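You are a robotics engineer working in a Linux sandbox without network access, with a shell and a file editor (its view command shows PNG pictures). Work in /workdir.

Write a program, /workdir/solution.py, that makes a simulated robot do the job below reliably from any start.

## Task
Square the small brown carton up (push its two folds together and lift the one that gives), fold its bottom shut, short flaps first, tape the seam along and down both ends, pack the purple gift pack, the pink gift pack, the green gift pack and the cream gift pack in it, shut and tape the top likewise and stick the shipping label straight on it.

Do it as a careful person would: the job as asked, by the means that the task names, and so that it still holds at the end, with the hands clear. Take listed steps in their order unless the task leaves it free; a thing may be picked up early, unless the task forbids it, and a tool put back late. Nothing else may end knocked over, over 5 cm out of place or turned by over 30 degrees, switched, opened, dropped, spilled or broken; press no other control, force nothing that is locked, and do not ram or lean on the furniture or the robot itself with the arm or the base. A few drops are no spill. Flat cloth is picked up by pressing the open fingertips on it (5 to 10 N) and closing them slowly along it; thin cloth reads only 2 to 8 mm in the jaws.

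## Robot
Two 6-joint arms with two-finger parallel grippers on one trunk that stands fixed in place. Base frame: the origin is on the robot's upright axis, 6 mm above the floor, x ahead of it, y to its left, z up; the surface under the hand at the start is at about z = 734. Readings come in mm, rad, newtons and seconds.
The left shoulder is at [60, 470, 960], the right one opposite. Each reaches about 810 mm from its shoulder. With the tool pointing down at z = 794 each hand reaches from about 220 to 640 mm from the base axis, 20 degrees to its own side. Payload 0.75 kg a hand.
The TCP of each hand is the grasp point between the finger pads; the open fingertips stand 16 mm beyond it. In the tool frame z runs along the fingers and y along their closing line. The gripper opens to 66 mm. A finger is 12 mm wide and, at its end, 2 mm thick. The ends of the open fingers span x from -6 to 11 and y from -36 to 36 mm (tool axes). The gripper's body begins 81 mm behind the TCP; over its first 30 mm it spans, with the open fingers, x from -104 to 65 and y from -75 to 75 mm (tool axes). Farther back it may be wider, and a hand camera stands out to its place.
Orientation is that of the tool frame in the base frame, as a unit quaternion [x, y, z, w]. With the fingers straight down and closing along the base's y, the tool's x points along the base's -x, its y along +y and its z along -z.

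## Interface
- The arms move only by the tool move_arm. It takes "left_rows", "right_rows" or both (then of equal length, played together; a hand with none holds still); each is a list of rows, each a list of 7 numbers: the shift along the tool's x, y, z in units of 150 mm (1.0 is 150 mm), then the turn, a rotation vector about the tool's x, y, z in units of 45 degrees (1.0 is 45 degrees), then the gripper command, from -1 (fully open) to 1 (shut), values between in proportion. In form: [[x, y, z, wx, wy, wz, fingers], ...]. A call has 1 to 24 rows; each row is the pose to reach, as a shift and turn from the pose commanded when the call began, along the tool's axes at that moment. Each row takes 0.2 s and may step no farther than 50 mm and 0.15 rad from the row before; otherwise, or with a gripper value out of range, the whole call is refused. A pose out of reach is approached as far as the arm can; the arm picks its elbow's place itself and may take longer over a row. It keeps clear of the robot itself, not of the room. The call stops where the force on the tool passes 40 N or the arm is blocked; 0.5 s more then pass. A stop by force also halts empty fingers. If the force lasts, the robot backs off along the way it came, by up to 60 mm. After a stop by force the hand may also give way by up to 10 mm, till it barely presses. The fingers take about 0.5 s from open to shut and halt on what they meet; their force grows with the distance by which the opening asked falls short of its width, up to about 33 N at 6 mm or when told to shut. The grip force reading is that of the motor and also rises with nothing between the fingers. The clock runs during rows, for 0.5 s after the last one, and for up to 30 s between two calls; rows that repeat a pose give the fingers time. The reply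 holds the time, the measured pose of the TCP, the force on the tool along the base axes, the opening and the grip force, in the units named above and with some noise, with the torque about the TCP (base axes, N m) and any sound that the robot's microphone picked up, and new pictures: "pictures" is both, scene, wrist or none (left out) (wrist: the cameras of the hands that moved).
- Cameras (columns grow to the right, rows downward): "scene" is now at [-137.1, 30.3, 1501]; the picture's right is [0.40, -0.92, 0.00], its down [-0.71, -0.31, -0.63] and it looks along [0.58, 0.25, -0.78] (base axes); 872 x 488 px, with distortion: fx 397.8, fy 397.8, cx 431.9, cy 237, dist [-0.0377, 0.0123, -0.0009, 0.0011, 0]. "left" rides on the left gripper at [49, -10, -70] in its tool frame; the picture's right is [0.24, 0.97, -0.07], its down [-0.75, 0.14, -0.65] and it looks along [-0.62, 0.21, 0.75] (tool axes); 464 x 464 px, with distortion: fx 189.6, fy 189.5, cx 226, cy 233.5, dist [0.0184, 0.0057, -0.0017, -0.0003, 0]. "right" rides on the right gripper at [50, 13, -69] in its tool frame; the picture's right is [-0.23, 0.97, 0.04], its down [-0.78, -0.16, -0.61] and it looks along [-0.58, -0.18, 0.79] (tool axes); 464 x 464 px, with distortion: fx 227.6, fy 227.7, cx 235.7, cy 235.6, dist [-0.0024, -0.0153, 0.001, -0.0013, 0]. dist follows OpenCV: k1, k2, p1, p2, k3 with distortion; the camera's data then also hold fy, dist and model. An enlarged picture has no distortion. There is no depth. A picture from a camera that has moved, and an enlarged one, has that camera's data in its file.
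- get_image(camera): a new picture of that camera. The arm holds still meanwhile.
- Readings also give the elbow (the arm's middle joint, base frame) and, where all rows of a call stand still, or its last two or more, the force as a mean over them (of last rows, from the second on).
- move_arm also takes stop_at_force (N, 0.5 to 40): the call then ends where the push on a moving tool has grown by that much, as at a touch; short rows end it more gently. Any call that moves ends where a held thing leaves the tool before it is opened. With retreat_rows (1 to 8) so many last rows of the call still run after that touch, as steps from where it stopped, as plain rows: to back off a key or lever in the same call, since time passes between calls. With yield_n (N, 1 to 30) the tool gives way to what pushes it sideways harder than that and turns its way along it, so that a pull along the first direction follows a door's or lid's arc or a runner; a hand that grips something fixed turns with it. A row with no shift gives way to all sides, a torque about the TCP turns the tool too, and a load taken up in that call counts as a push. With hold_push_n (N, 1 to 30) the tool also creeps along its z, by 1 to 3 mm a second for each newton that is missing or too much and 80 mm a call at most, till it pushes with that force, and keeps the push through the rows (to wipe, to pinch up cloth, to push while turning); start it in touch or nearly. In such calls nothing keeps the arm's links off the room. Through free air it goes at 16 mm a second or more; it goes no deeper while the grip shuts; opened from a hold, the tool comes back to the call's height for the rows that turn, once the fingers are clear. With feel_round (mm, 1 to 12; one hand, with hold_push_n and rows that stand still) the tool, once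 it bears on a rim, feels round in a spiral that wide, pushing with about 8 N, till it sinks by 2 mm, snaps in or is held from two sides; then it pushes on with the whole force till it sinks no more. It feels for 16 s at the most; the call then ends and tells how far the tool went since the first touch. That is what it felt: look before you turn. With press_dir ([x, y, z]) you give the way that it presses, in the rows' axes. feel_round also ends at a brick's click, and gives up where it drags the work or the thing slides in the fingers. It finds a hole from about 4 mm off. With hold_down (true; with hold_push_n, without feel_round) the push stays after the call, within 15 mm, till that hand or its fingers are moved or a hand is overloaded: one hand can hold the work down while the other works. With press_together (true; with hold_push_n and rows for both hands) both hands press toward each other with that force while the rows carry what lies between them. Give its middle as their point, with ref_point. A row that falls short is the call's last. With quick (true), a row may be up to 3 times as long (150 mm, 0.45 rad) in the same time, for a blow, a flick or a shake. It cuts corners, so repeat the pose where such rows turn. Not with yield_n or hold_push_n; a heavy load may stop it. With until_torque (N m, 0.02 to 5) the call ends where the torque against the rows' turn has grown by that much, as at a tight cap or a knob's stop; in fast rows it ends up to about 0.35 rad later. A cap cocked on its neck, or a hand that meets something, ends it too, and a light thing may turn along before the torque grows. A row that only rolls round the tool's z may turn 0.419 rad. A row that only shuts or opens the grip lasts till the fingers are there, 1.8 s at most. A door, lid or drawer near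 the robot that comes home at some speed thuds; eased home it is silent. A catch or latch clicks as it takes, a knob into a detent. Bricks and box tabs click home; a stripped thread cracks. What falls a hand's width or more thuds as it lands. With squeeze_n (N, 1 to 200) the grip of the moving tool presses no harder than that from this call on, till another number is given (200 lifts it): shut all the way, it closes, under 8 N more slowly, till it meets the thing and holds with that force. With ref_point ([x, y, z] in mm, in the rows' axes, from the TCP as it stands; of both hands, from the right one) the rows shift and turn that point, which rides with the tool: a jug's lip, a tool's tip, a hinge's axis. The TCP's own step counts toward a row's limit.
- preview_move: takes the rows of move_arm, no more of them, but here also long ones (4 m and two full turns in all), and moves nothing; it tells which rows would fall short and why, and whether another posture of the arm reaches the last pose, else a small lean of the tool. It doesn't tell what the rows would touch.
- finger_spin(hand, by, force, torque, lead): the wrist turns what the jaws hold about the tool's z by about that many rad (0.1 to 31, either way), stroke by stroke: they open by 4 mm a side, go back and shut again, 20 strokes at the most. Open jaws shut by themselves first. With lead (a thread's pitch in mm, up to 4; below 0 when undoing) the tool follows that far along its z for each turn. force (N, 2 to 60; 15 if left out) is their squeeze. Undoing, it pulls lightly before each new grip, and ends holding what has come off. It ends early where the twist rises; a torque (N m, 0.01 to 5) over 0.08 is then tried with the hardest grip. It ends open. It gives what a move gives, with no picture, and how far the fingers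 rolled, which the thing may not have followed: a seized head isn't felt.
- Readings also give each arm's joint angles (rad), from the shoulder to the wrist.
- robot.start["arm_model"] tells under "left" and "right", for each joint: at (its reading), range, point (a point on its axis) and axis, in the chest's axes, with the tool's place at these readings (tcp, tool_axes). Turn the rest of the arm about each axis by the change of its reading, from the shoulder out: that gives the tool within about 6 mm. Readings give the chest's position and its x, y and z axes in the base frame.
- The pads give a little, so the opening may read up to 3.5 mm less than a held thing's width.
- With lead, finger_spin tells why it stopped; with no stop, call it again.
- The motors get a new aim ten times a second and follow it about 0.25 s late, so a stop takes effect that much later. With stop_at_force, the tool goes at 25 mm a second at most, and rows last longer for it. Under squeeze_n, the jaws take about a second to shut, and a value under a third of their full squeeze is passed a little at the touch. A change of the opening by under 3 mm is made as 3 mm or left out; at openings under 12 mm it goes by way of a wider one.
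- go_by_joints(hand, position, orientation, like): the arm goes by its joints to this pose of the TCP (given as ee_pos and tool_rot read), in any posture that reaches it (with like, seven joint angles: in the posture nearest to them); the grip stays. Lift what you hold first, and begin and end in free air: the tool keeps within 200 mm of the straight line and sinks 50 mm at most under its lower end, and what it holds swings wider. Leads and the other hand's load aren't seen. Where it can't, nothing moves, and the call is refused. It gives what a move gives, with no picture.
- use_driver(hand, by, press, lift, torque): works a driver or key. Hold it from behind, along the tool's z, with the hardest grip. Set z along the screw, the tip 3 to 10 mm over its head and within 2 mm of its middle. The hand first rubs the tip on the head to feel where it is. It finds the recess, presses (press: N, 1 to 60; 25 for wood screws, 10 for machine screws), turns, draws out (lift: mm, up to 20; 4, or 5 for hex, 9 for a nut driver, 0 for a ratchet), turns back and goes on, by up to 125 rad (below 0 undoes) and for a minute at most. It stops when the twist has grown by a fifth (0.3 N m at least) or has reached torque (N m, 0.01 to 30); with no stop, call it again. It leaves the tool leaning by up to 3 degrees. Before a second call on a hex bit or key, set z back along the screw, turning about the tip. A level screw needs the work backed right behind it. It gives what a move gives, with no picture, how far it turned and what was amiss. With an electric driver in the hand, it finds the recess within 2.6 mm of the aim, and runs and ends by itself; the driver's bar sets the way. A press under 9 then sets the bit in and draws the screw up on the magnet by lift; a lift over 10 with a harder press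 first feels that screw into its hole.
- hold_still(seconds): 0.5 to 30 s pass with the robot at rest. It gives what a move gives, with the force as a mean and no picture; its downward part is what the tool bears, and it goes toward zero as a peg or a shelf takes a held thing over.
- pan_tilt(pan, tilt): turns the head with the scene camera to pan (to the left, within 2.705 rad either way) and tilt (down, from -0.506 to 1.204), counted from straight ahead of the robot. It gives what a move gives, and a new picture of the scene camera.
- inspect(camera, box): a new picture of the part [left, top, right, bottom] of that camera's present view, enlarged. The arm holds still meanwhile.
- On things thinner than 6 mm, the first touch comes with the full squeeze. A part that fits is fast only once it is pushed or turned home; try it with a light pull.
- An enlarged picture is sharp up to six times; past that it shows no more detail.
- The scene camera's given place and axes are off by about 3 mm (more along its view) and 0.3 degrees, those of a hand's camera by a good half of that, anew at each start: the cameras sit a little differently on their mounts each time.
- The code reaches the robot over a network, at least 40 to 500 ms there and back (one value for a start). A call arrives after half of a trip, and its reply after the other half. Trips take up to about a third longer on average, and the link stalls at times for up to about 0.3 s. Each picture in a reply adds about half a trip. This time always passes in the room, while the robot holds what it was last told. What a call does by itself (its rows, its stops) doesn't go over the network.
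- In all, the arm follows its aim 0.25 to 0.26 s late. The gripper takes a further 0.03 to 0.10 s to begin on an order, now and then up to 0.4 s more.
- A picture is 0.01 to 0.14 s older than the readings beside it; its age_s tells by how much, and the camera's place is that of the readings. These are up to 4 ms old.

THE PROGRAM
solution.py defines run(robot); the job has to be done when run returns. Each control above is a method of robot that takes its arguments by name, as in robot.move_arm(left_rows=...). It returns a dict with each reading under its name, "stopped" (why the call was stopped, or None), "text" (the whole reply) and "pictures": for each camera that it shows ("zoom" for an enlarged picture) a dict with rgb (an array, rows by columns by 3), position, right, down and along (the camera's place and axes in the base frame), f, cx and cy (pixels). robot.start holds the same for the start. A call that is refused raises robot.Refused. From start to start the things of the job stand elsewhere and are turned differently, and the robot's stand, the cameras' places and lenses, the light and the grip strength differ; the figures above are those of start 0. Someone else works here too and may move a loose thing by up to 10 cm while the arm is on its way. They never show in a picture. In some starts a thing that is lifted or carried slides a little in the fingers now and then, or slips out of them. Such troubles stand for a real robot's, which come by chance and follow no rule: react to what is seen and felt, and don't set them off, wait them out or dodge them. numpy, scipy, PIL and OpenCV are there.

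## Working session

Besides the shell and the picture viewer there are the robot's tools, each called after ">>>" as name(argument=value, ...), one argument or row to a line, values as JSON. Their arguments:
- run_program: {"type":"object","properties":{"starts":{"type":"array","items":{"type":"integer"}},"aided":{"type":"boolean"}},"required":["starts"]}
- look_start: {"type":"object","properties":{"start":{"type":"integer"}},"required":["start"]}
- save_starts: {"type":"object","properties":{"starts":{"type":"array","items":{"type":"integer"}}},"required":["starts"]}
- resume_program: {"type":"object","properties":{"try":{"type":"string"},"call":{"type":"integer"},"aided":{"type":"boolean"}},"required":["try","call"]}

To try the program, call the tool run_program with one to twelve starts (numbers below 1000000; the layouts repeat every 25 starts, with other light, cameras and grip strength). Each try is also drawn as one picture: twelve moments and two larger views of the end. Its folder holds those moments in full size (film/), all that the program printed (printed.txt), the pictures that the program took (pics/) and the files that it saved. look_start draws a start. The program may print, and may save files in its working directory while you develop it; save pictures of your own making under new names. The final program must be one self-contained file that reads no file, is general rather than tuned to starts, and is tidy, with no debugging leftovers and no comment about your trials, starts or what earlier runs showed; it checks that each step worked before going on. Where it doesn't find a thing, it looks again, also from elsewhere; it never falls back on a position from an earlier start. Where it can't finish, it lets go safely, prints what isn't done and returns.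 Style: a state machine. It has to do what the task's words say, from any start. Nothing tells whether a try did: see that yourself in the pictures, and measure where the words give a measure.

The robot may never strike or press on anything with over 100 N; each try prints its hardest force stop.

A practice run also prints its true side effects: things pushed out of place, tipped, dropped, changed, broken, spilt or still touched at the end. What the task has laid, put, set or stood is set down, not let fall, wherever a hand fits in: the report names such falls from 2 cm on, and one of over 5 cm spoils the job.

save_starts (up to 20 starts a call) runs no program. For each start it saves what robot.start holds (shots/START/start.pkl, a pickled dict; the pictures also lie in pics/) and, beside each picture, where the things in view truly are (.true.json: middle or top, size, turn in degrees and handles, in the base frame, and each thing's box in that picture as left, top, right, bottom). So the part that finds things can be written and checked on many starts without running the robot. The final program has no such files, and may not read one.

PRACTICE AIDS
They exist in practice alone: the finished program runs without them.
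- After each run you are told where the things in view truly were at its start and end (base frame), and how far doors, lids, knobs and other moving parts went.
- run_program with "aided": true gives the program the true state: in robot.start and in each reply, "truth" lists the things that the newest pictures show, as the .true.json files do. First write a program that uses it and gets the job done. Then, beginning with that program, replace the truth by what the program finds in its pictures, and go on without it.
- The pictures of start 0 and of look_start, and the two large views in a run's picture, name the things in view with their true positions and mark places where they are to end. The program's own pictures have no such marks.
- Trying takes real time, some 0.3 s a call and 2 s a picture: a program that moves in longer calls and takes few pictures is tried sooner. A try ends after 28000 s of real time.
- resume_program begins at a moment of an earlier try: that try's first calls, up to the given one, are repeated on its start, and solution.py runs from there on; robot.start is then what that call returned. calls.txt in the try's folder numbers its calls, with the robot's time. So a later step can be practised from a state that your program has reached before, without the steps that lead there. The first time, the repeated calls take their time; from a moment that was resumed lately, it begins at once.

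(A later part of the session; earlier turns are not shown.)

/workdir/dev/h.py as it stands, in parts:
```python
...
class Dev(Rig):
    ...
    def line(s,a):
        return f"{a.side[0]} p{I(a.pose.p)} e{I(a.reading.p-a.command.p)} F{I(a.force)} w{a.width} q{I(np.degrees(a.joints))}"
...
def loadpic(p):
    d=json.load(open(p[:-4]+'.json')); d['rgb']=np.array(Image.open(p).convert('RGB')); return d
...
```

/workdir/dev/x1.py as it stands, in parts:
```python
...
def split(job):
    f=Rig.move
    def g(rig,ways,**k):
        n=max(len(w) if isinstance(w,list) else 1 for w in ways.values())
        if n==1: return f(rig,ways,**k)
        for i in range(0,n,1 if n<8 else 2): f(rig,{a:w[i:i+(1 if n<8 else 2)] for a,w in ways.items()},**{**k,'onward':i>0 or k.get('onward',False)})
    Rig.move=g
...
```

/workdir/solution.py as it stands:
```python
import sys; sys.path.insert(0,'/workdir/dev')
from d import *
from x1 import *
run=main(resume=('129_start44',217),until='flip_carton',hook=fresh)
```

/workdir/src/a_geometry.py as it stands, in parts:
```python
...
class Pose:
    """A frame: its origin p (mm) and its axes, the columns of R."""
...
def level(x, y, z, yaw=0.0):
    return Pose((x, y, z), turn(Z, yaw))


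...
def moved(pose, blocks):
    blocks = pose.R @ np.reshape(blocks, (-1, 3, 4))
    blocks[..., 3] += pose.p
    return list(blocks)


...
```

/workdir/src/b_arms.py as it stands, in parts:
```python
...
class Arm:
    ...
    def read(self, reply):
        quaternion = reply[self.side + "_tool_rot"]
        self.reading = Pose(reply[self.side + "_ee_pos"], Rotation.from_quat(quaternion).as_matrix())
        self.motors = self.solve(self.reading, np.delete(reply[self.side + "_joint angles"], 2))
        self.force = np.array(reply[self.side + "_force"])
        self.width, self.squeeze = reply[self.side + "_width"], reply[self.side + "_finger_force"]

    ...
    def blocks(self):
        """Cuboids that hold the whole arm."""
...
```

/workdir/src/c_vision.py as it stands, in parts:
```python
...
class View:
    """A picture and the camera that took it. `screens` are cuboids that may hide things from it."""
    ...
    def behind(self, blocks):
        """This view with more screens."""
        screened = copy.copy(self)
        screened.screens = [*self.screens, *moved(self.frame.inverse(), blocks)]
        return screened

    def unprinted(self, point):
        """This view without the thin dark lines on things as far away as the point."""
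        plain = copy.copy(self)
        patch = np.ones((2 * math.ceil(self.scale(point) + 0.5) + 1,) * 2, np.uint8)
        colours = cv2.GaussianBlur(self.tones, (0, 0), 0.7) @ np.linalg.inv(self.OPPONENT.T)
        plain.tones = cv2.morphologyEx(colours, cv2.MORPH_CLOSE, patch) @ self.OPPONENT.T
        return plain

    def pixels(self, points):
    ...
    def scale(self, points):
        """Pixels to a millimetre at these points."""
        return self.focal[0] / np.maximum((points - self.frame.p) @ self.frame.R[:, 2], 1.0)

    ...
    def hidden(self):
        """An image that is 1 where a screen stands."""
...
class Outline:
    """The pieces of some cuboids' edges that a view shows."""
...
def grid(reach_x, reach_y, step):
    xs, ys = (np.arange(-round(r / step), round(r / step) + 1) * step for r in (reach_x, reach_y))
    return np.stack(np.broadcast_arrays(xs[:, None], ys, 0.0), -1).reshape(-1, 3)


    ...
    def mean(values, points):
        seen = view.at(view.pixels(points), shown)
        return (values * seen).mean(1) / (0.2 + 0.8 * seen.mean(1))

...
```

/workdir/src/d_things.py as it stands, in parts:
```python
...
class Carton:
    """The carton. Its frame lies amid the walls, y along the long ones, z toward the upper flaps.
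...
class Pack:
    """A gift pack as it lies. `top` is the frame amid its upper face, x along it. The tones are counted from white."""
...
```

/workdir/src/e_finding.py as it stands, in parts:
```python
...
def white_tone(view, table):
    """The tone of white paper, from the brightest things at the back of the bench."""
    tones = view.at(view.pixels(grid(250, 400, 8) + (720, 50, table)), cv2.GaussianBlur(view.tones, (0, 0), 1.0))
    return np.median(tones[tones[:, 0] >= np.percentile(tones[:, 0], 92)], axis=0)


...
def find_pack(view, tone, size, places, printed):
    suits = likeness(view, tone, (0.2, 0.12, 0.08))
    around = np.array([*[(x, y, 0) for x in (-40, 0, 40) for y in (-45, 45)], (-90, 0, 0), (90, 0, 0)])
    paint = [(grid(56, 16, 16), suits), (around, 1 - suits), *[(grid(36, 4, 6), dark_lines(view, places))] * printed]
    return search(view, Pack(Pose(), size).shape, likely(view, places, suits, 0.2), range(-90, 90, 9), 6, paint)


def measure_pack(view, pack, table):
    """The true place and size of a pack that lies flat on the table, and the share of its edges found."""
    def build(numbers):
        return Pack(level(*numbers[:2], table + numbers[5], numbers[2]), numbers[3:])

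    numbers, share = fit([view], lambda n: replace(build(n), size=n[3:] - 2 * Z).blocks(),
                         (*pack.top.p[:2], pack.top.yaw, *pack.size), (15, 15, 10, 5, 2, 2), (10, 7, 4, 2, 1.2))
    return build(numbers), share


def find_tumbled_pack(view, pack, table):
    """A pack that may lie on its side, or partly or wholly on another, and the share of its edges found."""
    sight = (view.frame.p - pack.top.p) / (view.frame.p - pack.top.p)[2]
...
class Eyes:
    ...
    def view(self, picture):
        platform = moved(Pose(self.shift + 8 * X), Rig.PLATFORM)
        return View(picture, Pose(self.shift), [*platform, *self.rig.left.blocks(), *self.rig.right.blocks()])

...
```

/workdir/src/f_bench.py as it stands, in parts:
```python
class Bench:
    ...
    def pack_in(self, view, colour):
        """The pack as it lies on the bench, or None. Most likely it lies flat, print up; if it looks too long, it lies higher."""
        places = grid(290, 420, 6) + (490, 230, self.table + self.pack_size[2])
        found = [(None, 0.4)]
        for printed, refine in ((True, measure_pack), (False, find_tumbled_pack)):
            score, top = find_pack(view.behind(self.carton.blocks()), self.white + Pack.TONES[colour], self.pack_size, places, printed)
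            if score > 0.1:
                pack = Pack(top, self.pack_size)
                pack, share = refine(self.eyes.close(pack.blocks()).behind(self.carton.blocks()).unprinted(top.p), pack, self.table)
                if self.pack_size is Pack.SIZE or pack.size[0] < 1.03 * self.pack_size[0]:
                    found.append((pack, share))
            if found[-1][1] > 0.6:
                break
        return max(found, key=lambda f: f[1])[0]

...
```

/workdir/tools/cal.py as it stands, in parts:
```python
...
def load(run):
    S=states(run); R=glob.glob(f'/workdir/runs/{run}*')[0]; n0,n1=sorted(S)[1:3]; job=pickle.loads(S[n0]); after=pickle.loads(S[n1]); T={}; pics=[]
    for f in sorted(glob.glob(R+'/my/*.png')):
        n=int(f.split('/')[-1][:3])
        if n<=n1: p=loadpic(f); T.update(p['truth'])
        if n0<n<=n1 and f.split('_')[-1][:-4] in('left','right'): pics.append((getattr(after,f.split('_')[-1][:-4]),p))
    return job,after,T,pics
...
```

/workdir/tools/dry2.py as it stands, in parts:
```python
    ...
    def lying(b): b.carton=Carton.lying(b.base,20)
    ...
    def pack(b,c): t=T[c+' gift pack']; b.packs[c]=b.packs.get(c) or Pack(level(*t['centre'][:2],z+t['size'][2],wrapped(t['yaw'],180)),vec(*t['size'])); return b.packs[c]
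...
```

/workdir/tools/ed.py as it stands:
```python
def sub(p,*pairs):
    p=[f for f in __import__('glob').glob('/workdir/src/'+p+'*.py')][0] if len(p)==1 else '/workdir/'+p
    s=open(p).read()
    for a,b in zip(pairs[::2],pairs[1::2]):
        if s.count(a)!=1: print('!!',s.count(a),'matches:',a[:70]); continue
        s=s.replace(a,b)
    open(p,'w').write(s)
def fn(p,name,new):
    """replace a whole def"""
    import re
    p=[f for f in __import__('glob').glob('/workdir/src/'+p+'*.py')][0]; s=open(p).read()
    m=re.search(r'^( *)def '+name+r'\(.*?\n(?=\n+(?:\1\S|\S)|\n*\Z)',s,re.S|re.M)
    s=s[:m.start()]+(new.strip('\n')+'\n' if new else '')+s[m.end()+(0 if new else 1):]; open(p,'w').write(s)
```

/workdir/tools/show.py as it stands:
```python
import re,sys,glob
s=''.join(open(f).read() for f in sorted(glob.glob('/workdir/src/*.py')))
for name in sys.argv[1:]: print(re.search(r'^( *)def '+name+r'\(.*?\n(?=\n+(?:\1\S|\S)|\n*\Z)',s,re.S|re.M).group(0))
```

```bash
cd /workdir && python3 tools/show.py white_tone find_flat_carton find_gun find_label; sed -n '/^class Pack/,/^class /p' src/d_things.py; for r in runs/1[12][0-9]_start*; do grep -h -m1 "^@0 survey" $r/out.txt 2>/dev/null | sed -E "s/#[0-9]+//g; s/@0 survey F[0-9]+ [0-9]+s/${r##*start}/"; done | sort -n | awk '!s[$1]++'; ls tools
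```

```text
def white_tone(view, table):
    """The tone of white paper, from the brightest things at the back of the bench."""
    tones = view.at(view.pixels(grid(250, 400, 8) + (720, 50, table)), cv2.GaussianBlur(view.tones, (0, 0), 1.0))
    return np.median(tones[tones[:, 0] >= np.percentile(tones[:, 0], 92)], axis=0)

def find_flat_carton(view, white, places):
    brown = likeness(view, white + (-0.5, 0.25, 0.33), (0.3, 0.15, 0.14))
    slots = np.array([(x, -50, 8) for x in (-125, -100, -75, 75, 100, 125)])
    paint = [(grid(120, 180, 30) - 85 * Y, brown), (slots, dark_lines(view, places))]
    shape = Carton.lying(Pose(), 2).blocks()
    _, base = search(view, shape, places, range(-48, 49, 4), 12, paint)
    return search(view, shape, grid(10, 10, 5) + base.p, base.yaw + np.arange(-4, 4.1), 5, paint)

def find_gun(view, places):
    red = ramp(view.tones[..., 1], 0.7, 1.2)
    return search(view, Gun.SHAPE, likely(view, places, red, 0.6), range(-180, 180, 5), 7, [(Gun.RED, red)])

def find_label(view, places):
    tones = cv2.GaussianBlur(view.tones, (0, 0), 1.0)
    middle = np.median(view.at(view.pixels(places))[:, 0])
    white, dark = ramp(tones[..., 0], middle, middle + 0.4), ramp(tones[..., 0], middle, middle - 0.4)
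    paint = [(Label.WHITE, white), (Label.DARK, dark)]
    return search(view, [*Label.EDGE, Label.FEEDER], likely(view, places, white), range(-48, 49, 8), 7, paint)

class Pack:
    """A gift pack as it lies. `top` is the frame amid its upper face, x along it. The tones are counted from white."""

    top: Pose
    size: np.ndarray

    SIZE = vec(138, 47.5, 35)
    TONES = {"purple": (-0.3, 0.23, -0.34), "pink": (-0.22, 0.48, -0.04),
             "green": (-0.35, -0.48, 0.02), "cream": (-0.12, 0.07, 0.17)}

    @property
    def shape(self):
        return [block(Pose(-Z * self.size[2] / 2), self.size)]

    def blocks(self):
        return moved(self.top, self.shape)


class Gun:
12 f0.48 S0.68 p0.45 p0.49 p0.46 p0.40 g0.73 S0.85 l0.66 S0.84
13 f0.52 S0.64 p0.33 p0.30 p0.40 p0.41 g0.75 S0.80 l0.68 S0.84
14 f0.41 S0.68 p0.23 p0.38 p0.31 p0.34 g0.78 S0.82 l0.66 S0.68
15 f0.49 S0.54 p0.48 p0.48 p0.38 p0.43 g0.78 S0.85 l0.60 S0.84
16 f0.54 S0.67 p0.50 p0.47 p0.51 p0.44 g0.79 S0.83 l0.69 S0.68
17 f0.31 S0.64 p0.31 p0.41 p0.35 p0.38 g0.80 S0.86 l0.69 S0.74
25 f0.46 S0.72[-1,-5,-3] p0.33 p0.35 p0.27 p0.34 g0.77 S0.86[-1,-6,-2] l0.70 S0.84[-2,-5,-2]
26 f0.43 S0.62[2,4,-5] p0.49 p0.48 p0.54 p0.41 g0.73 S0.78[3,4,-4] l0.67 S0.84[1,5,-4]
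27 f0.43 S0.64[-4,-7,-2] p0.27 p0.17 p0.34 p0.48 g0.78 S0.83[-3,-8,0] l0.71 S0.84[-5,-7,0]
29 f0.41 S0.69 p0.39 p0.35 p0.38 p0.25 g0.78 S0.85 l0.64 S0.68
32 f0.47 S0.64[2,-2,-1] p0.31 p0.40 p0.52 p0.37 g0.79 S0.84[0,-2,1] l0.67 S0.84[0,-3,0]
34 f0.43 S0.66 p0.40 p0.46 p0.51 p0.45 g0.79 S0.79 l0.70 S0.84
35 f0.51 S0.70[-3,-4,0] p0.45 p0.50 p0.38 p0.47 g0.78 S0.86[-3,-4,2] l0.72 S0.84[-4,-4,2]
36 f0.46 S0.70[2,-7,-3] p0.38 p0.38 p0.38 p0.37 g0.80 S0.85[2,-6,-2] l0.69 S0.79[0,-7,-2]
39 f0.58 S0.69 p0.34 p0.47 p0.50 p0.42 g0.76 S0.82 l0.65 S0.84
43 f0.38 S0.62 p0.40 p0.44 p0.43 p0.44 g0.76 S0.90 l0.66 S0.84
44 f0.35 S0.70 p0.02 p0.05 p0.05 p0.06 p0.09 p0.08
45 f0.36 S0.59 p0.31 p0.34 p0.44 p0.34 g0.78 S0.83 l0.68 S0.84
46 f0.35 S0.58 p0.33 p0.30 p0.37 p0.39 p0.35 TUMBLED0.58[249,288,830][138,48,35] g0.78 S0.83 l0.69 S0.84
47 f0.48 S0.62 p0.40 p0.35 p0.42 p0.29 g0.79 S0.84 l0.71 S0.84
48 f0.39 S0.63 p0.32 p0.35 p0.35 p0.25 p0.23 TUMBLED0.56[392,346,816][138,35,48] g0.80 S0.82 l0.68 S0.84
49 f0.58 S0.72 p0.47 p0.37 p0.41 p0.41 g0.78 S0.82 l0.69 S0.84
50 f0.55 S0.64 p0.39 p0.27 p0.35 p0.31 g0.79 S0.86 l0.65 S0.74
51 f0.36 S0.55 p0.39 p0.43 p0.50 p0.37 g0.74 S0.80 l0.64 S0.84
52 f0.53 S0.67 p0.24 p0.15 p0.25 p0.41 g0.72 S0.84 l0.68 S0.84
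arc.py
cal.py
cartons.py
cmdoff.py
dry.py
dry2.py
dryall.sh
dryjit.sh
drymore.py
ed.py
f.sh
finders.py
go.sh
gunmap.py
j.py
jitter.py
k.py
last.py
lay.py
mont.py
moved.py
o.sh
op.py
open.py
packfit.py
packs.py
s.py
s.sh
show.py
slips.py
still.py
sur.py
sur2.py
taped.py
tapeoff.py
tp.py
truepose.py
v.sh
```

```bash
cd /workdir && cat > tools/tones.py <<'EOF'
import sys; sys.path.insert(0,'/workdir/dev'); from d import *
def surveys():
    seen=set()
    for r in sorted(glob.glob('/workdir/runs/*_start*'),reverse=True):
        s=int(r.split('start')[-1]); f=sorted(glob.glob(r+'/my/00[0-9]_scene.png'))
        if s in seen or not f or not os.path.exists(r+'/job.pkl'): continue
        c=loadpic(f[0])
        if 'arms' not in c: continue
        T={}
        for j in (50,25,0,s-s%25):
            for g in glob.glob(f'/workdir/shots/{s%25+j}/pics/*.true.json'): T.update({t['name']:t for t in json.load(open(g))['things']})
        if not os.path.exists(f'/workdir/shots/{s}'): continue
        seen.add(s); st=pickle.load(open('/workdir/shots/0/start.pkl','rb')); scr=moved(Pose(8*X),Rig.PLATFORM)
        for side in('left','right'):
            a=Arm(side,st); a.motors=np.array(c['arms'][side]['q']); scr=[*scr,*a.blocks()]
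        yield s,r,View(c,Pose(),scr),T,T['small brown carton']['foot_top_z'][0]
if __name__=='__main__':
  rows=[]
  for s,r,v,T,z in sorted(surveys(),key=lambda x:x[0]):
    w=white_tone(v,738.); row=[]
    for c in Pack.TONES:
        t=T[c+' gift pack']; top=level(*t['centre'][:2],z+t['size'][2],t['yaw'])
        row.append(np.median(v.at(v.pixels(top@grid(56,16,8)),cv2.GaussianBlur(v.tones,(0,0),1.2)),0)-w-Pack.TONES[c])
    t=T['small brown carton']; row.append(np.median(v.at(v.pixels(level(*t['centre'][:2],z,t['yaw']+90)@(grid(120,180,30)-85*Y))),0)-w-(-0.5,.25,.33))
    rows.append(row); print(s,I(w*100),*[I(x*100) for x in row])
  print('mean',*[I(x*100) for x in np.mean(rows,0)]); print('sd',*[I(x*100) for x in np.std(rows,0)])
EOF
python3 tools/tones.py
```

```text
0 [530,-1,5] [-8,-1,0] [-10,0,1] [-7,-1,-3] [-12,-1,-1] [-11,-2,-2]
1 [535,14,15] [-1,3,3] [1,-1,5] [-2,0,-2] [-3,-2,2] [-6,-5,3]
2 [525,15,8] [-18,2,0] [-28,1,2] [-26,-2,-1] [-13,0,2] [-7,2,-2]
3 [531,8,11] [-5,-2,-1] [1,-1,-2] [-4,2,1] [-2,0,-2] [-3,-1,-1]
4 [536,21,16] [-11,3,-3] [-12,5,0] [-12,-4,4] [-17,2,5] [-17,7,7]
5 [518,-8,5] [-14,1,-4] [-17,7,-3] [-16,-8,1] [-16,1,2] [-10,3,-2]
6 [535,1,9] [-9,2,3] [-6,-4,2] [-15,5,-1] [-10,1,2] [-13,1,1]
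7 [519,15,7] [-10,4,-2] [-7,4,3] [-7,-3,-2] [-5,1,2] [-5,0,4]
8 [540,4,6] [-3,4,1] [3,3,4] [-4,-2,2] [1,0,4] [2,-2,4]
9 [550,14,10] [-4,6,3] [-7,6,1] [-4,7,2] [-5,4,0] [-10,5,10]
10 [547,4,14] [-10,0,-1] [-10,0,-3] [-16,0,1] [-12,1,-2] [-12,4,-6]
11 [540,-1,10] [-7,0,-1] [-5,3,-2] [-11,-3,0] [-6,1,0] [-4,2,10]
12 [515,2,17] [-7,3,1] [-4,3,1] [-4,0,2] [-8,2,1] [-4,5,-3]
13 [532,7,10] [-15,0,4] [-16,-5,4] [-14,4,0] [-9,-1,-1] [-8,1,1]
14 [533,11,10] [-10,7,-2] [-11,4,4] [-18,-8,-4] [-13,-1,3] [-17,5,5]
15 [535,8,6] [4,0,-2] [5,3,-4] [-3,-3,3] [1,1,0] [7,3,-1]
16 [528,2,10] [-1,2,3] [1,-4,3] [-3,1,-3] [0,-1,0] [-2,-3,-4]
17 [548,14,14] [-12,3,-2] [-14,4,-1] [-16,-1,2] [-19,2,1] [-24,4,8]
25 [533,8,9] [-10,-2,1] [-10,-3,0] [-16,1,1] [-14,0,-1] [-14,-1,0]
26 [514,-3,12] [-9,-2,1] [-1,0,-1] [-4,1,3] [-7,3,1] [-6,1,-4]
27 [536,0,11] [-16,5,-3] [-21,4,0] [-23,-2,-1] [-8,2,-1] [-19,0,3]
28 [532,14,6] [-11,1,-1] [-3,5,-2] [-7,0,5] [-3,4,1] [-3,2,-4]
29 [528,15,14] [-12,0,1] [-11,0,1] [-10,6,0] [-9,0,-1] [-14,-2,5]
30 [533,15,4] [5,4,-3] [4,6,0] [1,-6,1] [4,2,4] [-3,3,-2]
31 [526,17,9] [-12,0,2] [-11,-1,0] [-11,2,0] [-9,3,0] [-13,-3,-5]
32 [531,5,4] [-22,1,0] [-12,2,1] [-10,2,-1] [-11,2,1] [-10,0,1]
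33 [531,10,8] [-15,1,-6] [-7,7,-2] [-11,-8,1] [-13,1,3] [-10,7,-2]
34 [507,7,10] [-6,6,0] [-3,3,4] [-4,-4,-1] [-4,0,3] [0,1,4]
35 [520,12,10] [1,-1,-2] [-1,3,-2] [-9,-5,2] [0,1,0] [-6,3,-2]
36 [541,12,3] [-7,3,1] [-11,3,1] [-10,-1,-1] [-9,0,1] [-10,2,0]
39 [539,-1,1] [-4,0,3] [-3,-3,0] [-7,5,-1] [-3,1,-1] [-4,-2,1]
43 [531,14,8] [-10,0,4] [-10,-6,3] [-5,2,-3] [-5,-1,3] [-4,-3,-1]
44 [536,3,9] [-27,6,-2] [-11,6,3] [-10,-4,-3] [-6,1,1] [-14,1,3]
45 [528,10,11] [-17,4,-2] [-12,5,2] [-7,-2,-2] [-13,3,2] [-8,1,-3]
46 [539,4,14] [-16,3,4] [-13,-3,2] [-14,4,-1] [-10,0,-2] [-16,0,-8]
47 [527,1,6] [1,4,-1] [-7,4,2] [-7,-5,-1] [-12,0,4] [-8,0,-2]
48 [531,13,7] [-11,8,-2] [-7,7,4] [-9,-4,-1] [-13,1,6] [-6,7,5]
49 [517,10,6] [-6,0,-1] [-10,3,-2] [-11,-1,1] [-11,2,0] [-6,4,0]
50 [528,-6,8] [-10,7,-3] [-6,6,3] [-13,-7,-3] [-11,1,4] [-5,-1,3]
51 [527,-2,5] [-12,-5,1] [-2,-3,-3] [-6,4,2] [-11,3,-3] [1,-1,-8]
52 [521,-4,3] [-16,-2,1] [-16,-2,-2] [-19,3,1] [-11,1,-2] [-3,0,-1]
mean [-9,2,0] [-8,2,1] [-10,-1,0] [-8,1,1] [-8,1,0]
sd [7,3,2] [7,4,2] [6,4,2] [5,1,2] [6,3,4]
```

```bash
cd /workdir && cat > /tmp/e.py <<'EOF'
import sys; sys.path.insert(0,'tools')
from ed import *
sub('d','''{"purple": (-0.3, 0.23, -0.34), "pink": (-0.22, 0.48, -0.04),
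             "green": (-0.35, -0.48, 0.02), "cream": (-0.12, 0.07, 0.17)}''','''{"purple": (-0.42, 0.25, -0.34), "pink": (-0.32, 0.5, -0.03),
             "green": (-0.47, -0.49, 0.02), "cream": (-0.17, 0.08, 0.18)}''')
sub('f','if score > 0.1:\n                pack','if score > 0.06:\n                pack')
EOF
python3 /tmp/e.py; cat > tools/packall.py <<'EOF'
import sys; sys.path[:0]=['/workdir/dev','/workdir/tools']; from tones import *
k=int(sys.argv[1])
for s,r,v,T,z in sorted(surveys(),key=lambda x:x[0])[k::2]:
    w=white_tone(v,738.); t=T['small brown carton']; cb=Carton.lying(level(*t['centre'][:2],z,t['yaw']+90),2).blocks(); out=[]
    zs=[View(loadpic(f),Pose(),moved(v.frame,v.screens)) for f in sorted(glob.glob(r+'/my/0[012][0-9]_zoom.png'))]
    for c in Pack.TONES:
        t=T[c+' gift pack']; true=vec(*t['centre'][:2],z+t['size'][2])
        sc,top=find_pack(v.behind(cb),w+Pack.TONES[c],Pack.SIZE,grid(290,420,6)+(490,230,z+35),True)
        zz=min(zs,key=lambda q:np.linalg.norm(q.pixels(true)/q.size-.5)+1/q.scale(true))
        p,sh=measure_pack(zz.behind(cb).unprinted(top.p),Pack(top,Pack.SIZE),z)
        out.append(f'{sc:.2f}/{sh:.2f}'+(f'({np.linalg.norm(top.p-true):.0f},{np.linalg.norm(p.top.p-true):.0f})' if np.linalg.norm(top.p-true)>18 or np.linalg.norm(p.top.p-true)>11 else '')+(I(p.size-t['size']) if np.abs(p.size-t['size']).max()>3 else ''))
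    print(s,*out,flush=True)
EOF
export OMP_NUM_THREADS=1; (python3 tools/packall.py 0 >/tmp/d1.txt & python3 tools/packall.py 1 > /tmp/d2.txt; wait); sort -n /tmp/d[12].txt
```

```text
0 0.41/0.84 0.33/0.84 0.44/0.83 0.41/0.77[12,-1,1]
1 0.41/0.86 0.36/0.86 0.45/0.86 0.32/0.84
2 0.36/0.81 0.31/0.85 0.46/0.84 0.48/0.87
3 0.47/0.84 0.24/0.85 0.38/0.81 0.34/0.81
4 0.42/0.85 0.42/0.84 0.34/0.85 0.25/0.81
5 0.44/0.85 0.41/0.85 0.48/0.84 0.43/0.76
6 0.39/0.85 0.36/0.79 0.49/0.82 0.31/0.82
7 0.29/0.83 0.35/0.82 0.43/0.85 0.33/0.81
8 0.28/0.83 0.32/0.84 0.29/0.80 0.24/0.80
9 0.21/0.85 0.44/0.84 0.37/0.86 0.48/0.86
10 0.35/0.82 0.42/0.81 0.42/0.84 0.37/0.69
11 0.46/0.70 0.42/0.74 0.53/0.86 0.37/0.71
12 0.45/0.82 0.47/0.79 0.45/0.85 0.38/0.85
13 0.37/0.84 0.35/0.82 0.47/0.81 0.39/0.77
14 0.24/0.84 0.43/0.79 0.44/0.81 0.39/0.56[-9,0,-2]
15 0.37/0.84 0.33/0.84 0.39/0.83 0.41/0.78
16 0.39/0.86 0.43/0.83 0.43/0.86 0.39/0.86
17 0.33/0.85 0.46/0.86 0.39/0.86 0.42/0.79
25 0.45/0.84 0.33/0.81 0.46/0.82 0.43/0.84
26 0.49/0.82 0.43/0.84 0.45/0.83 0.39/0.81
27 0.31/0.80 0.21/0.80 0.48/0.85 0.48/0.86
28 0.46/0.86 0.26/0.86 0.37/0.86 0.42/0.85
29 0.45/0.81 0.39/0.81 0.38/0.86 0.25/0.75(8,12)
30 0.24/0.86 0.28/0.76[-8,0,0] 0.33/0.86 0.37/0.82
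31 0.24/0.83 0.36/0.83 0.49/0.86 0.36/0.79
32 0.36/0.84 0.42/0.83 0.54/0.85 0.37/0.83
33 0.34/0.80 0.45/0.81 0.34/0.81 0.29/0.73
34 0.34/0.85 0.44/0.84 0.47/0.84 0.44/0.79
35 0.37/0.85 0.47/0.85 0.46/0.84 0.50/0.86
36 0.42/0.70 0.49/0.83 0.53/0.86(12,12) 0.40/0.70
39 0.27/0.85 0.40/0.76 0.47/0.80 0.42/0.67[0,0,-3]
43 0.40/0.85(19,10) 0.43/0.85 0.45/0.83 0.40/0.72
44 0.07/0.75 0.49/0.85 0.48/0.85 0.54/0.85
45 0.50/0.82 0.50/0.77 0.40/0.84 0.37/0.82
46 0.40/0.86 0.37/0.77 0.43/0.84 0.40/0.58[-15,0,-4]
47 0.36/0.83 0.41/0.85 0.43/0.85 0.35/0.74
48 0.41/0.79 0.42/0.85 0.44/0.85 0.34/0.70
49 0.48/0.86 0.41/0.86 0.46/0.85 0.46/0.86
50 0.42/0.84 0.27/0.80 0.43/0.85 0.33/0.80
51 0.50/0.77 0.41/0.82 0.48/0.84 0.36/0.79
52 0.40/0.80 0.21/0.80 0.47/0.84 0.44/0.85
```

```bash
cd /workdir && sed -n '/^def draw/,/^def /p;/^def tile/,/^def /p' dev/h.py | head -30; cat > /tmp/p.py <<'EOF'
import sys; sys.path[:0]=['/workdir/dev','/workdir/tools']; from tones import *
ims=[]
for s,r,v,T,z in sorted(surveys(),key=lambda x:x[0]):
    if s not in(44,14,46,0): continue
    w=white_tone(v,738.); t=T['small brown carton']; cb=Carton.lying(level(*t['centre'][:2],z,t['yaw']+90),2).blocks()
    c='purple' if s==44 else 'cream'
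    t=T[c+' gift pack']; true=vec(*t['centre'][:2],z+t['size'][2])
    sc,top=find_pack(v.behind(cb),w+Pack.TONES[c],Pack.SIZE,grid(290,420,6)+(490,230,z+35),True)
    f,zz=min([(f,View(loadpic(f),Pose(),moved(v.frame,v.screens))) for f in sorted(glob.glob(r+'/my/0[012][0-9]_zoom.png'))],key=lambda q:np.linalg.norm(q[1].pixels(true)/q[1].size-.5)+1/q[1].scale(true))
    p,sh=measure_pack(zz.behind(cb).unprinted(top.p),Pack(top,Pack.SIZE),z)
    im=cv2.imread(f)
    for a,b in zz.pixels(Outline(zz,p.blocks()).of(p.blocks())): cv2.line(im,tuple((a+.25*(b-a)).astype(int)),tuple((a+.75*(b-a)).astype(int)),(0,255,0),1)
    if s==44:
        H=v.behind(cb).hidden(); a=cv2.imread(sorted(glob.glob(r+'/my/00[0-9]_scene.png'))[0]); a[H>0,2]+=50; x,y=v.pixels(true).astype(int); ims.append(cv2.resize(a[y-60:y+60,max(0,x-100):x+100],(560,336)))
    ims.append(cv2.resize(im,(560,336)))
ims.append(ims[0]*0)
cv2.imwrite('/workdir/v/a.png',np.vstack([np.hstack(ims[:3]),np.hstack(ims[3:6])]))
EOF
python3 /tmp/p.py
```

```text
def draw(view,blocks,rgb,col=(0,255,0),sc=1):
    im=rgb if rgb.shape[1]!=view.size[0] else cv2.resize(rgb,None,fx=sc,fy=sc)
    o=Outline(view,blocks,12.)
    for a,b in (view.pixels(o.of(blocks))+.5)*sc-.5:
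        b=(a+b)/2; cv2.line(im,tuple(int(v*16) for v in a),tuple(int(v*16) for v in b),col,1,cv2.LINE_AA,4)
    return im
def tile(ims,cols,path='/workdir/v/a.png',sc=1):
def tile(ims,cols,path='/workdir/v/a.png',sc=1):
    h=max(i.shape[0] for i in ims); w=max(i.shape[1] for i in ims); o=np.zeros((h*((len(ims)-1)//cols+1),w*cols,3),np.uint8)
    for k,i in enumerate(ims): o[k//cols*h:k//cols*h+i.shape[0],k%cols*w:k%cols*w+i.shape[1]]=i
    Image.fromarray(cv2.resize(o,None,fx=sc,fy=sc,interpolation=cv2.INTER_AREA)).save(path)
def truegun(t,near=None):
```

View /workdir/v/a.png

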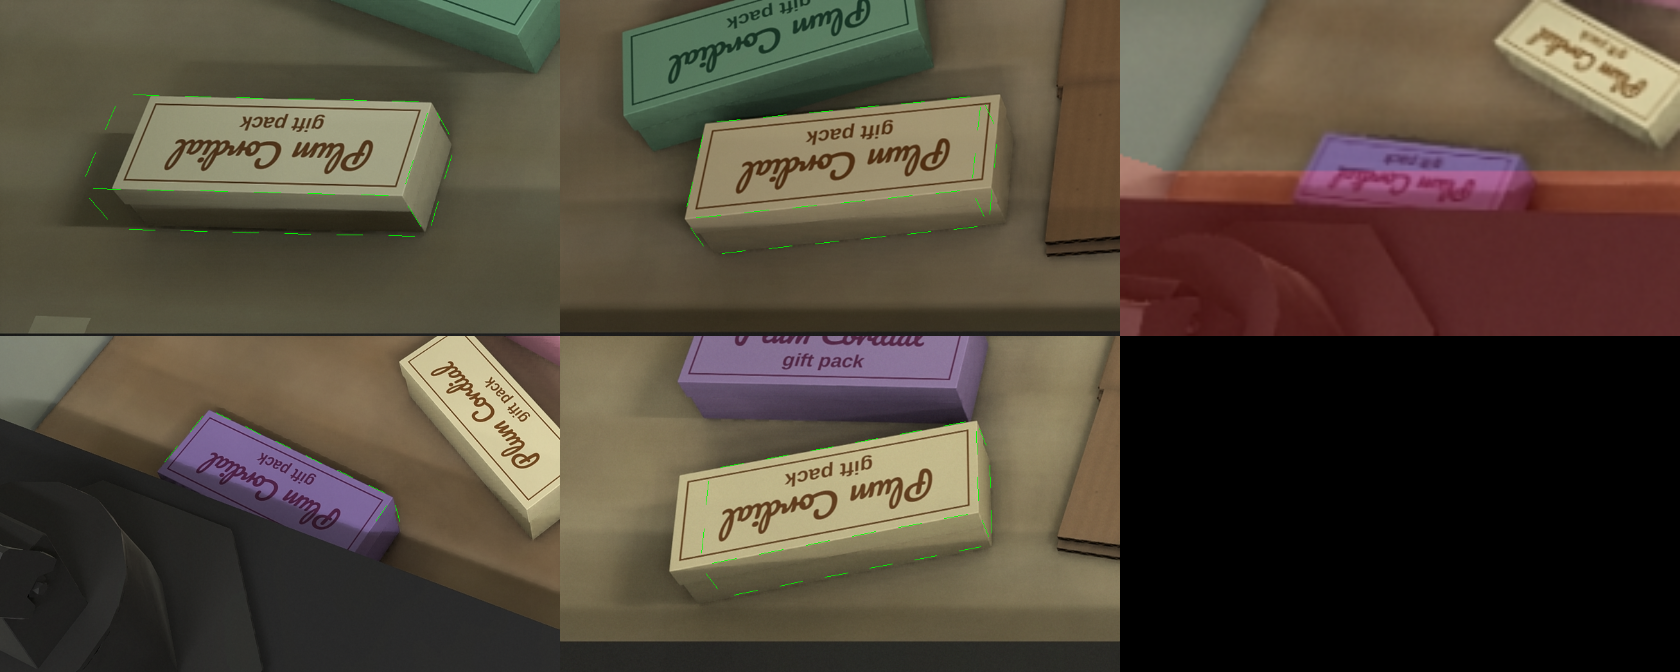

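```bash
cd /workdir && cat > /tmp/e.py <<'EOF'
import sys; sys.path.insert(0,'tools')
from ed import *
sub('f','if score > 0.06:\n                pack','if score > 0.03:\n                pack')
import re
for k in 'ef':
    f=[x for x in __import__('glob').glob('src/'+k+'_*.py')][0]; s=open(f).read(); open(f,'w').write(s.replace('moved(Pose(self.shift + 8 * X), Rig.PLATFORM)','moved(Pose(self.shift), Rig.PLATFORM)'))
fn('e','measure_pack','''def measure_pack(view, pack, table):
    """The true place and size of a pack that lies flat on the table, and the share of its edges found."""
    def build(numbers):
        return Pack(level(*numbers[:2], table + numbers[5], numbers[2]), numbers[3:])

    def refined(top):
        return fit([view], lambda n: replace(build(n), size=n[3:] - 2 * Z).blocks(),
                   (*top.p[:2], top.yaw, *pack.size), (15, 15, 10, 3, 2, 2), (10, 7, 4, 2, 1.2))

    numbers, share = max((refined(pack.top @ Pose(by)) for by in grid(14, 0, 7)), key=lambda found: found[1])
    return build(numbers), share
''')
EOF
python3 /tmp/e.py; sed -i 's/scr=moved(Pose(8\*X),Rig.PLATFORM)/scr=moved(Pose(),Rig.PLATFORM)/' tools/tones.py; grep -n "Rig.PLATFORM)" src/*.py
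export OMP_NUM_THREADS=1; (python3 tools/packall.py 0 >/tmp/d1.txt & python3 tools/packall.py 1 > /tmp/d2.txt; wait); sort -n /tmp/d[12].txt | grep -E "\[|\(|/0\.[0-6]| 0\.[01]"
cat > /tmp/p.py <<'EOF'
import sys; sys.path[:0]=['/workdir/dev','/workdir/tools']; from tones import *
o=[]
for s,r,v,T,z in surveys():
    xs=np.arange(140,200,1.); pr=np.array([v.at(v.pixels(vec(x,0,833)+grid(0,200,10))).mean(0)[0] for x in xs]); o.append(xs[np.argmax(np.diff(pr))])
print(sorted(o))
EOF
python3 /tmp/p.py | sed 's/np.float64//g'
```

```text
src/e_finding.py:254:        platform = moved(Pose(self.shift), Rig.PLATFORM)
0 0.41/0.84 0.33/0.84 0.44/0.83 0.41/0.78[10,-1,1]
5 0.44/0.79[-3,0,0] 0.41/0.79[-3,0,-1] 0.48/0.84 0.43/0.70[-4,0,-1]
9 0.21/0.82 0.44/0.78 0.37/0.79 0.49/0.79[-3,0,-2]
14 0.24/0.77 0.43/0.79 0.44/0.82 0.39/0.56[-9,0,-2]
16 0.39/0.77[-12,0,-1] 0.43/0.73[-10,0,-1] 0.43/0.77[-12,0,0] 0.39/0.80[-4,0,-1]
27 0.31/0.80(11,11) 0.28/0.83 0.48/0.85 0.48/0.86
29 0.45/0.81 0.39/0.82 0.38/0.86 0.25/0.75(8,12)
36 0.42/0.70 0.49/0.83 0.53/0.86(12,12) 0.40/0.70
39 0.27/0.78 0.40/0.76 0.47/0.80 0.42/0.67
43 0.40/0.85(19,10) 0.43/0.85 0.47/0.83 0.40/0.72
44 0.18/0.77 0.49/0.85 0.48/0.85 0.54/0.85
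46 0.40/0.77[-12,0,-1] 0.37/0.68[-12,0,-1] 0.43/0.75[-13,0,0] 0.42/0.58[-13,0,-4]
[(148.0), (174.0), (174.0), (174.0), (175.0), (175.0), (176.0), (176.0), (176.0), (176.0), (177.0), (177.0), (177.0), (177.0), (177.0), (178.0), (178.0), (179.0), (179.0), (179.0), (179.0), (181.0), (182.0), (182.0), (182.0), (183.0), (183.0), (183.0), (184.0), (185.0), (187.0), (187.0), (189.0), (189.0), (192.0), (192.0), (194.0), (195.0), (195.0), (196.0), (198.0)]
```

```bash
cd /workdir && python3 - <<'EOF'
import json,glob,numpy as np
S=np.array([next(t['size'] for t in json.load(open(f))['things'] if 'gift pack' in t['name'] and 'size' in t) for f in glob.glob('shots/*/pics/000_scene.true.json')]); print(S.min(0),S.mean(0),S.max(0),np.corrcoef(S.T)[0])
EOF
cat > /tmp/e.py <<'EOF'
import sys; sys.path.insert(0,'tools')
from ed import *
sub('d','vec(138, 47.5, 35)','vec(141, 48, 35)')
fn('e','measure_pack','''def measure_pack(view, pack, table):
    """The true place and size of a pack that lies flat on the table, and the share of its edges found."""
    def build(numbers):
        return Pack(level(*numbers[:2], table + numbers[5], numbers[2]), numbers[3:])

    def refined(along, longer):
        guess = (*(pack.top @ (along * X))[:2], pack.top.yaw, *(pack.size + longer * X))
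        return fit([view], lambda n: replace(build(n), size=n[3:] - 2 * Z).blocks(), guess, (15, 15, 10, 5, 2, 2), (10, 7, 4, 2, 1.2))

    numbers, share = max((refined(*start) for start in itertools.product((-7, 0, 7), repeat=2)), key=lambda found: found[1])
    return build(numbers), share
''')
EOF
python3 /tmp/e.py; export OMP_NUM_THREADS=1; time (python3 tools/packall.py 0 >/tmp/d1.txt & python3 tools/packall.py 1 > /tmp/d2.txt; wait); sort -n /tmp/d[12].txt | grep -E "\[|\(|/0\.[0-6]| 0\.[01]"
```

```text
[130.  45.  32.] [139.01960784  47.68627451  34.94117647] [150.  51.  38.] [1.         0.9887016  0.21409274]
14 0.25/0.84 0.45/0.79 0.47/0.81 0.41/0.60
27 0.31/0.80(11,11) 0.27/0.83 0.49/0.85 0.51/0.86
29 0.46/0.81 0.40/0.82 0.39/0.86 0.24/0.78(8,12)
36 0.44/0.71 0.51/0.83 0.55/0.86(12,12) 0.41/0.70
39 0.29/0.85 0.42/0.76 0.50/0.81 0.46/0.67[1,0,-3]
43 0.40/0.85(19,10) 0.44/0.85 0.48/0.83 0.40/0.72
44 0.18/0.77 0.52/0.85 0.50/0.85 0.56/0.85
46 0.43/0.86 0.39/0.77 0.47/0.84 0.42/0.67[0,0,-4]
real	0m34.868s
user	1m6.577s
sys	0m0.627s
```

```bash
cd /workdir && cat src/*.py > solution.py && python3 -c "import solution" && python3 -m pyflakes solution.py 2>&1 | head; python3 tools/dry2.py 44 | cut -c1-300; cp -r src old/src_131
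```

```text
python3.13: No module named pyflakes
44 356 at/[380,90,0]/:12 take_gun/r/swing: gz/tak/:0.59 gz/lay/:0.03 gz/put/:0.6 check_gun_back/r/swing: at/[395,-25,65]/:45 flip_carton/l/swing: flip_carton/r/swing: check_flipped/l/swing: check_flipped/r/swing: pack_gift/l/plat[794]:4 lay_tape/r/plat[608]:3 lay_tape/r/plat[611]:-26 lay_tape/r/plat
```

>>> run_program(
  starts=[69,70],
)

```text
start 69: the program ran to its end; ended at 1110 s after 524 calls; force stops 0; side effects: none; picture: runs/131_start69/film.png
truly, at the start (base frame, mm): small brown carton middle [421.0, 93.0, 733.0], turned -104.0 degrees; purple gift pack middle [230.0, 465.0, 749.0], turned 85.0 degrees; small brown carton inside top [378.0, 104.0, 820.0], turned -104.0 degrees; pink gift pack middle [418.0, 347.0, 749.0], turned -101.0 degrees; green gift pack middle [541.0, 399.0, 749.0], turned 65.0 degrees; cream gift pack middle [325.0, 361.0, 749.0], turned 62.0 degrees; shipping label middle [589.0, -218.0, 806.0], turned -99.0 degrees; small brown carton back bottom flap middle [289.0, -48.0, 743.0], turned to 0.0 degrees (shut 90.0, open 0.0); small brown carton back wall middle [380.0, -71.0, 743.0], turned to 178.0 degrees (shut 90.0, open 0.0); small brown carton front bottom flap middle [330.0, 116.0, 733.0], turned to 0.0 degrees (shut 90.0, open 0.0); small brown carton left bottom flap middle [343.0, 149.0, 740.0], turned to 0.0 degrees (shut 90.0, open 0.0); small brown carton left wall middle [430.0, 127.0, 740.0], turned to 2.0 degrees (shut 90.0, open 0.0); small brown carton back top flap middle [471.0, -94.0, 743.0], turned to 0.0 degrees (shut 90.0, open 0.0); small brown carton front top flap middle [512.0, 70.0, 733.0], turned to 0.0 degrees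 (shut 90.0, open 0.0); small brown carton left top flap middle [517.0, 105.0, 740.0], turned to 0.0 degrees (shut 90.0, open 0.0)
truly, at the end (base frame, mm): small brown carton middle [392.0, -3.0, 783.0], turned -175.0 degrees; purple gift pack middle [325.0, 88.0, 756.0], turned 95.0 degrees; small brown carton inside top [385.0, 84.0, 739.0], turned -175.0 degrees; pink gift pack middle [385.0, 87.0, 752.0], turned -86.0 degrees; green gift pack middle [311.0, 84.0, 792.0], turned 95.0 degrees; cream gift pack middle [378.0, 85.0, 788.0], turned 95.0 degrees; shipping label middle [389.0, 38.0, 836.0], turned -85.0 degrees; red tape gun middle [382.0, -339.0, 760.0], turned -54.0 degrees; white liner pad middle [432.0, -639.0, 744.0], turned -85.0 degrees; small brown carton back wall middle [377.0, 170.0, 783.0], turned to 90.5 degrees (shut 90.0, open 0.0); small brown carton back top flap middle [380.0, 127.0, 834.0], turned to 90.1 degrees (shut 90.0, open 0.0)
truly, parts that move: small brown carton back bottom flap turns from 90 (shut) to 0 (open) degrees: 0 at the start, 0 to 90.3 on the way, 90 at the end; small brown carton back wall turns from 90 (shut) to 0 (open) degrees: 178 at the start, 46.8 to 178 on the way, 90.5 at the end; small brown carton front bottom flap turns from 90 (shut) to 0 (open) degrees: 0 at the start, 0 to 90.4 on the way, 90 at the end; small brown carton left bottom flap turns from 90 (shut) to 0 (open) degrees: 0 at the start, -0.3 to 163.7 on the way, 89.9 at the end; small brown carton left wall turns from 90 (shut) to 0 (open) degrees: 2 at the start, 2 to 133.2 on the way, 89.5 at the end; small brown carton back top flap turns from 90 (shut) to 0 (open) degrees: 0 at the start, -32.5 to 90.2 on the way, 90.1 at the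 end; small brown carton front top flap turns from 90 (shut) to 0 (open) degrees: 0 at the start, -31.8 to 90.3 on the way, 90.1 at the end; small brown carton left top flap turns from 90 (shut) to 0 (open) degrees: 0 at the start, 0 to 159.8 on the way, 89.9 at the end
take_gun: the tape gun sits askew in the hand

start 70: the program ran to its end; ended at 1096 s after 560 calls; force stops 0; side effects: none; picture: runs/131_start70/film.png
truly, at the start (base frame, mm): small brown carton middle [340.0, 148.0, 747.0], turned -80.0 degrees; purple gift pack middle [333.0, 434.0, 765.0], turned -104.0 degrees; small brown carton inside top [296.0, 140.0, 834.0], turned -80.0 degrees; pink gift pack middle [415.0, 364.0, 765.0], turned -114.0 degrees; green gift pack middle [618.0, 128.0, 765.0], turned -80.0 degrees; cream gift pack middle [565.0, 379.0, 765.0], turned 86.0 degrees; shipping label middle [631.0, -194.0, 821.0], turned -81.0 degrees; small brown carton back wall middle [371.0, -19.0, 757.0], turned to 178.0 degrees (shut 90.0, open 0.0); small brown carton back bottom flap middle [278.0, -36.0, 757.0], turned to 0.0 degrees (shut 90.0, open 0.0); small brown carton back top flap middle [463.0, -2.0, 757.0], turned to 0.0 degrees (shut 90.0, open 0.0); small brown carton front bottom flap middle [248.0, 131.0, 747.0], turned to 0.0 degrees (shut 90.0, open 0.0); small brown carton left wall middle [334.0, 182.0, 754.0], turned to 2.0 degrees (shut 90.0, open 0.0); small brown carton front top flap middle [432.0, 165.0, 747.0], turned to 0.0 degrees (shut 90.0, open 0.0); small brown carton left bottom flap middle [245.0, 166.0, 754.0], turned to 0.0 degrees (shut 90.0, open 0.0); red tape gun middle [378.0, -249.0, 775.0], turned 37.0 degrees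; small brown carton left top flap middle [422.0, 199.0, 754.0], turned to 0.0 degrees (shut 90.0, open 0.0)
truly, at the end (base frame, mm): small brown carton middle [391.0, 1.0, 798.0], turned -175.0 degrees; purple gift pack middle [323.0, 80.0, 772.0], turned -86.0 degrees; small brown carton inside top [384.0, 87.0, 753.0], turned -175.0 degrees; pink gift pack middle [387.0, 89.0, 768.0], turned -87.0 degrees; green gift pack middle [313.0, 79.0, 810.0], turned -86.0 degrees; cream gift pack middle [378.0, 95.0, 806.0], turned 92.0 degrees; shipping label middle [387.0, 46.0, 851.0], turned -85.0 degrees; white liner pad middle [438.0, -620.0, 760.0], turned -89.0 degrees; red tape gun middle [385.0, -248.0, 775.0], turned 35.0 degrees; small brown carton back wall middle [378.0, 174.0, 798.0], turned to 89.4 degrees (shut 90.0, open 0.0); small brown carton back top flap middle [382.0, 131.0, 849.0], turned to 89.8 degrees (shut 90.0, open 0.0); grey tray blank fourth wall middle [375.0, -760.0, 754.0], turned to 24.5 degrees (shut 90.0, open 0.0)
truly, parts that move: small brown carton back wall turns from 90 (shut) to 0 (open) degrees: 178 at the start, 45.9 to 178 on the way, 89.4 at the end; small brown carton back bottom flap turns from 90 (shut) to 0 (open) degrees: 0 at the start, 0 to 90 on the way, 90 at the end; small brown carton back top flap turns from 90 (shut) to 0 (open) degrees: 0 at the start, -48.9 to 89.8 on the way, 89.8 at the end; small brown carton front bottom flap turns from 90 (shut) to 0 (open) degrees: 0 at the start, 0 to 90.4 on the way, 90 at the end; small brown carton left wall turns from 90 (shut) to 0 (open) degrees: 2 at the start, 2 to 134.1 on the way, 90.6 at the end; small brown carton front top flap turns from 90 (shut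) to 0 (open) degrees: 0 at the start, -48.1 to 90.3 on the way, 90.1 at the end; small brown carton left bottom flap turns from 90 (shut) to 0 (open) degrees: 0 at the start, -1.3 to 162.7 on the way, 89.7 at the end; small brown carton left top flap turns from 90 (shut) to 0 (open) degrees: 0 at the start, 0 to 157.3 on the way, 89.8 at the end
pack_gift: a thing is no longer where it was
```

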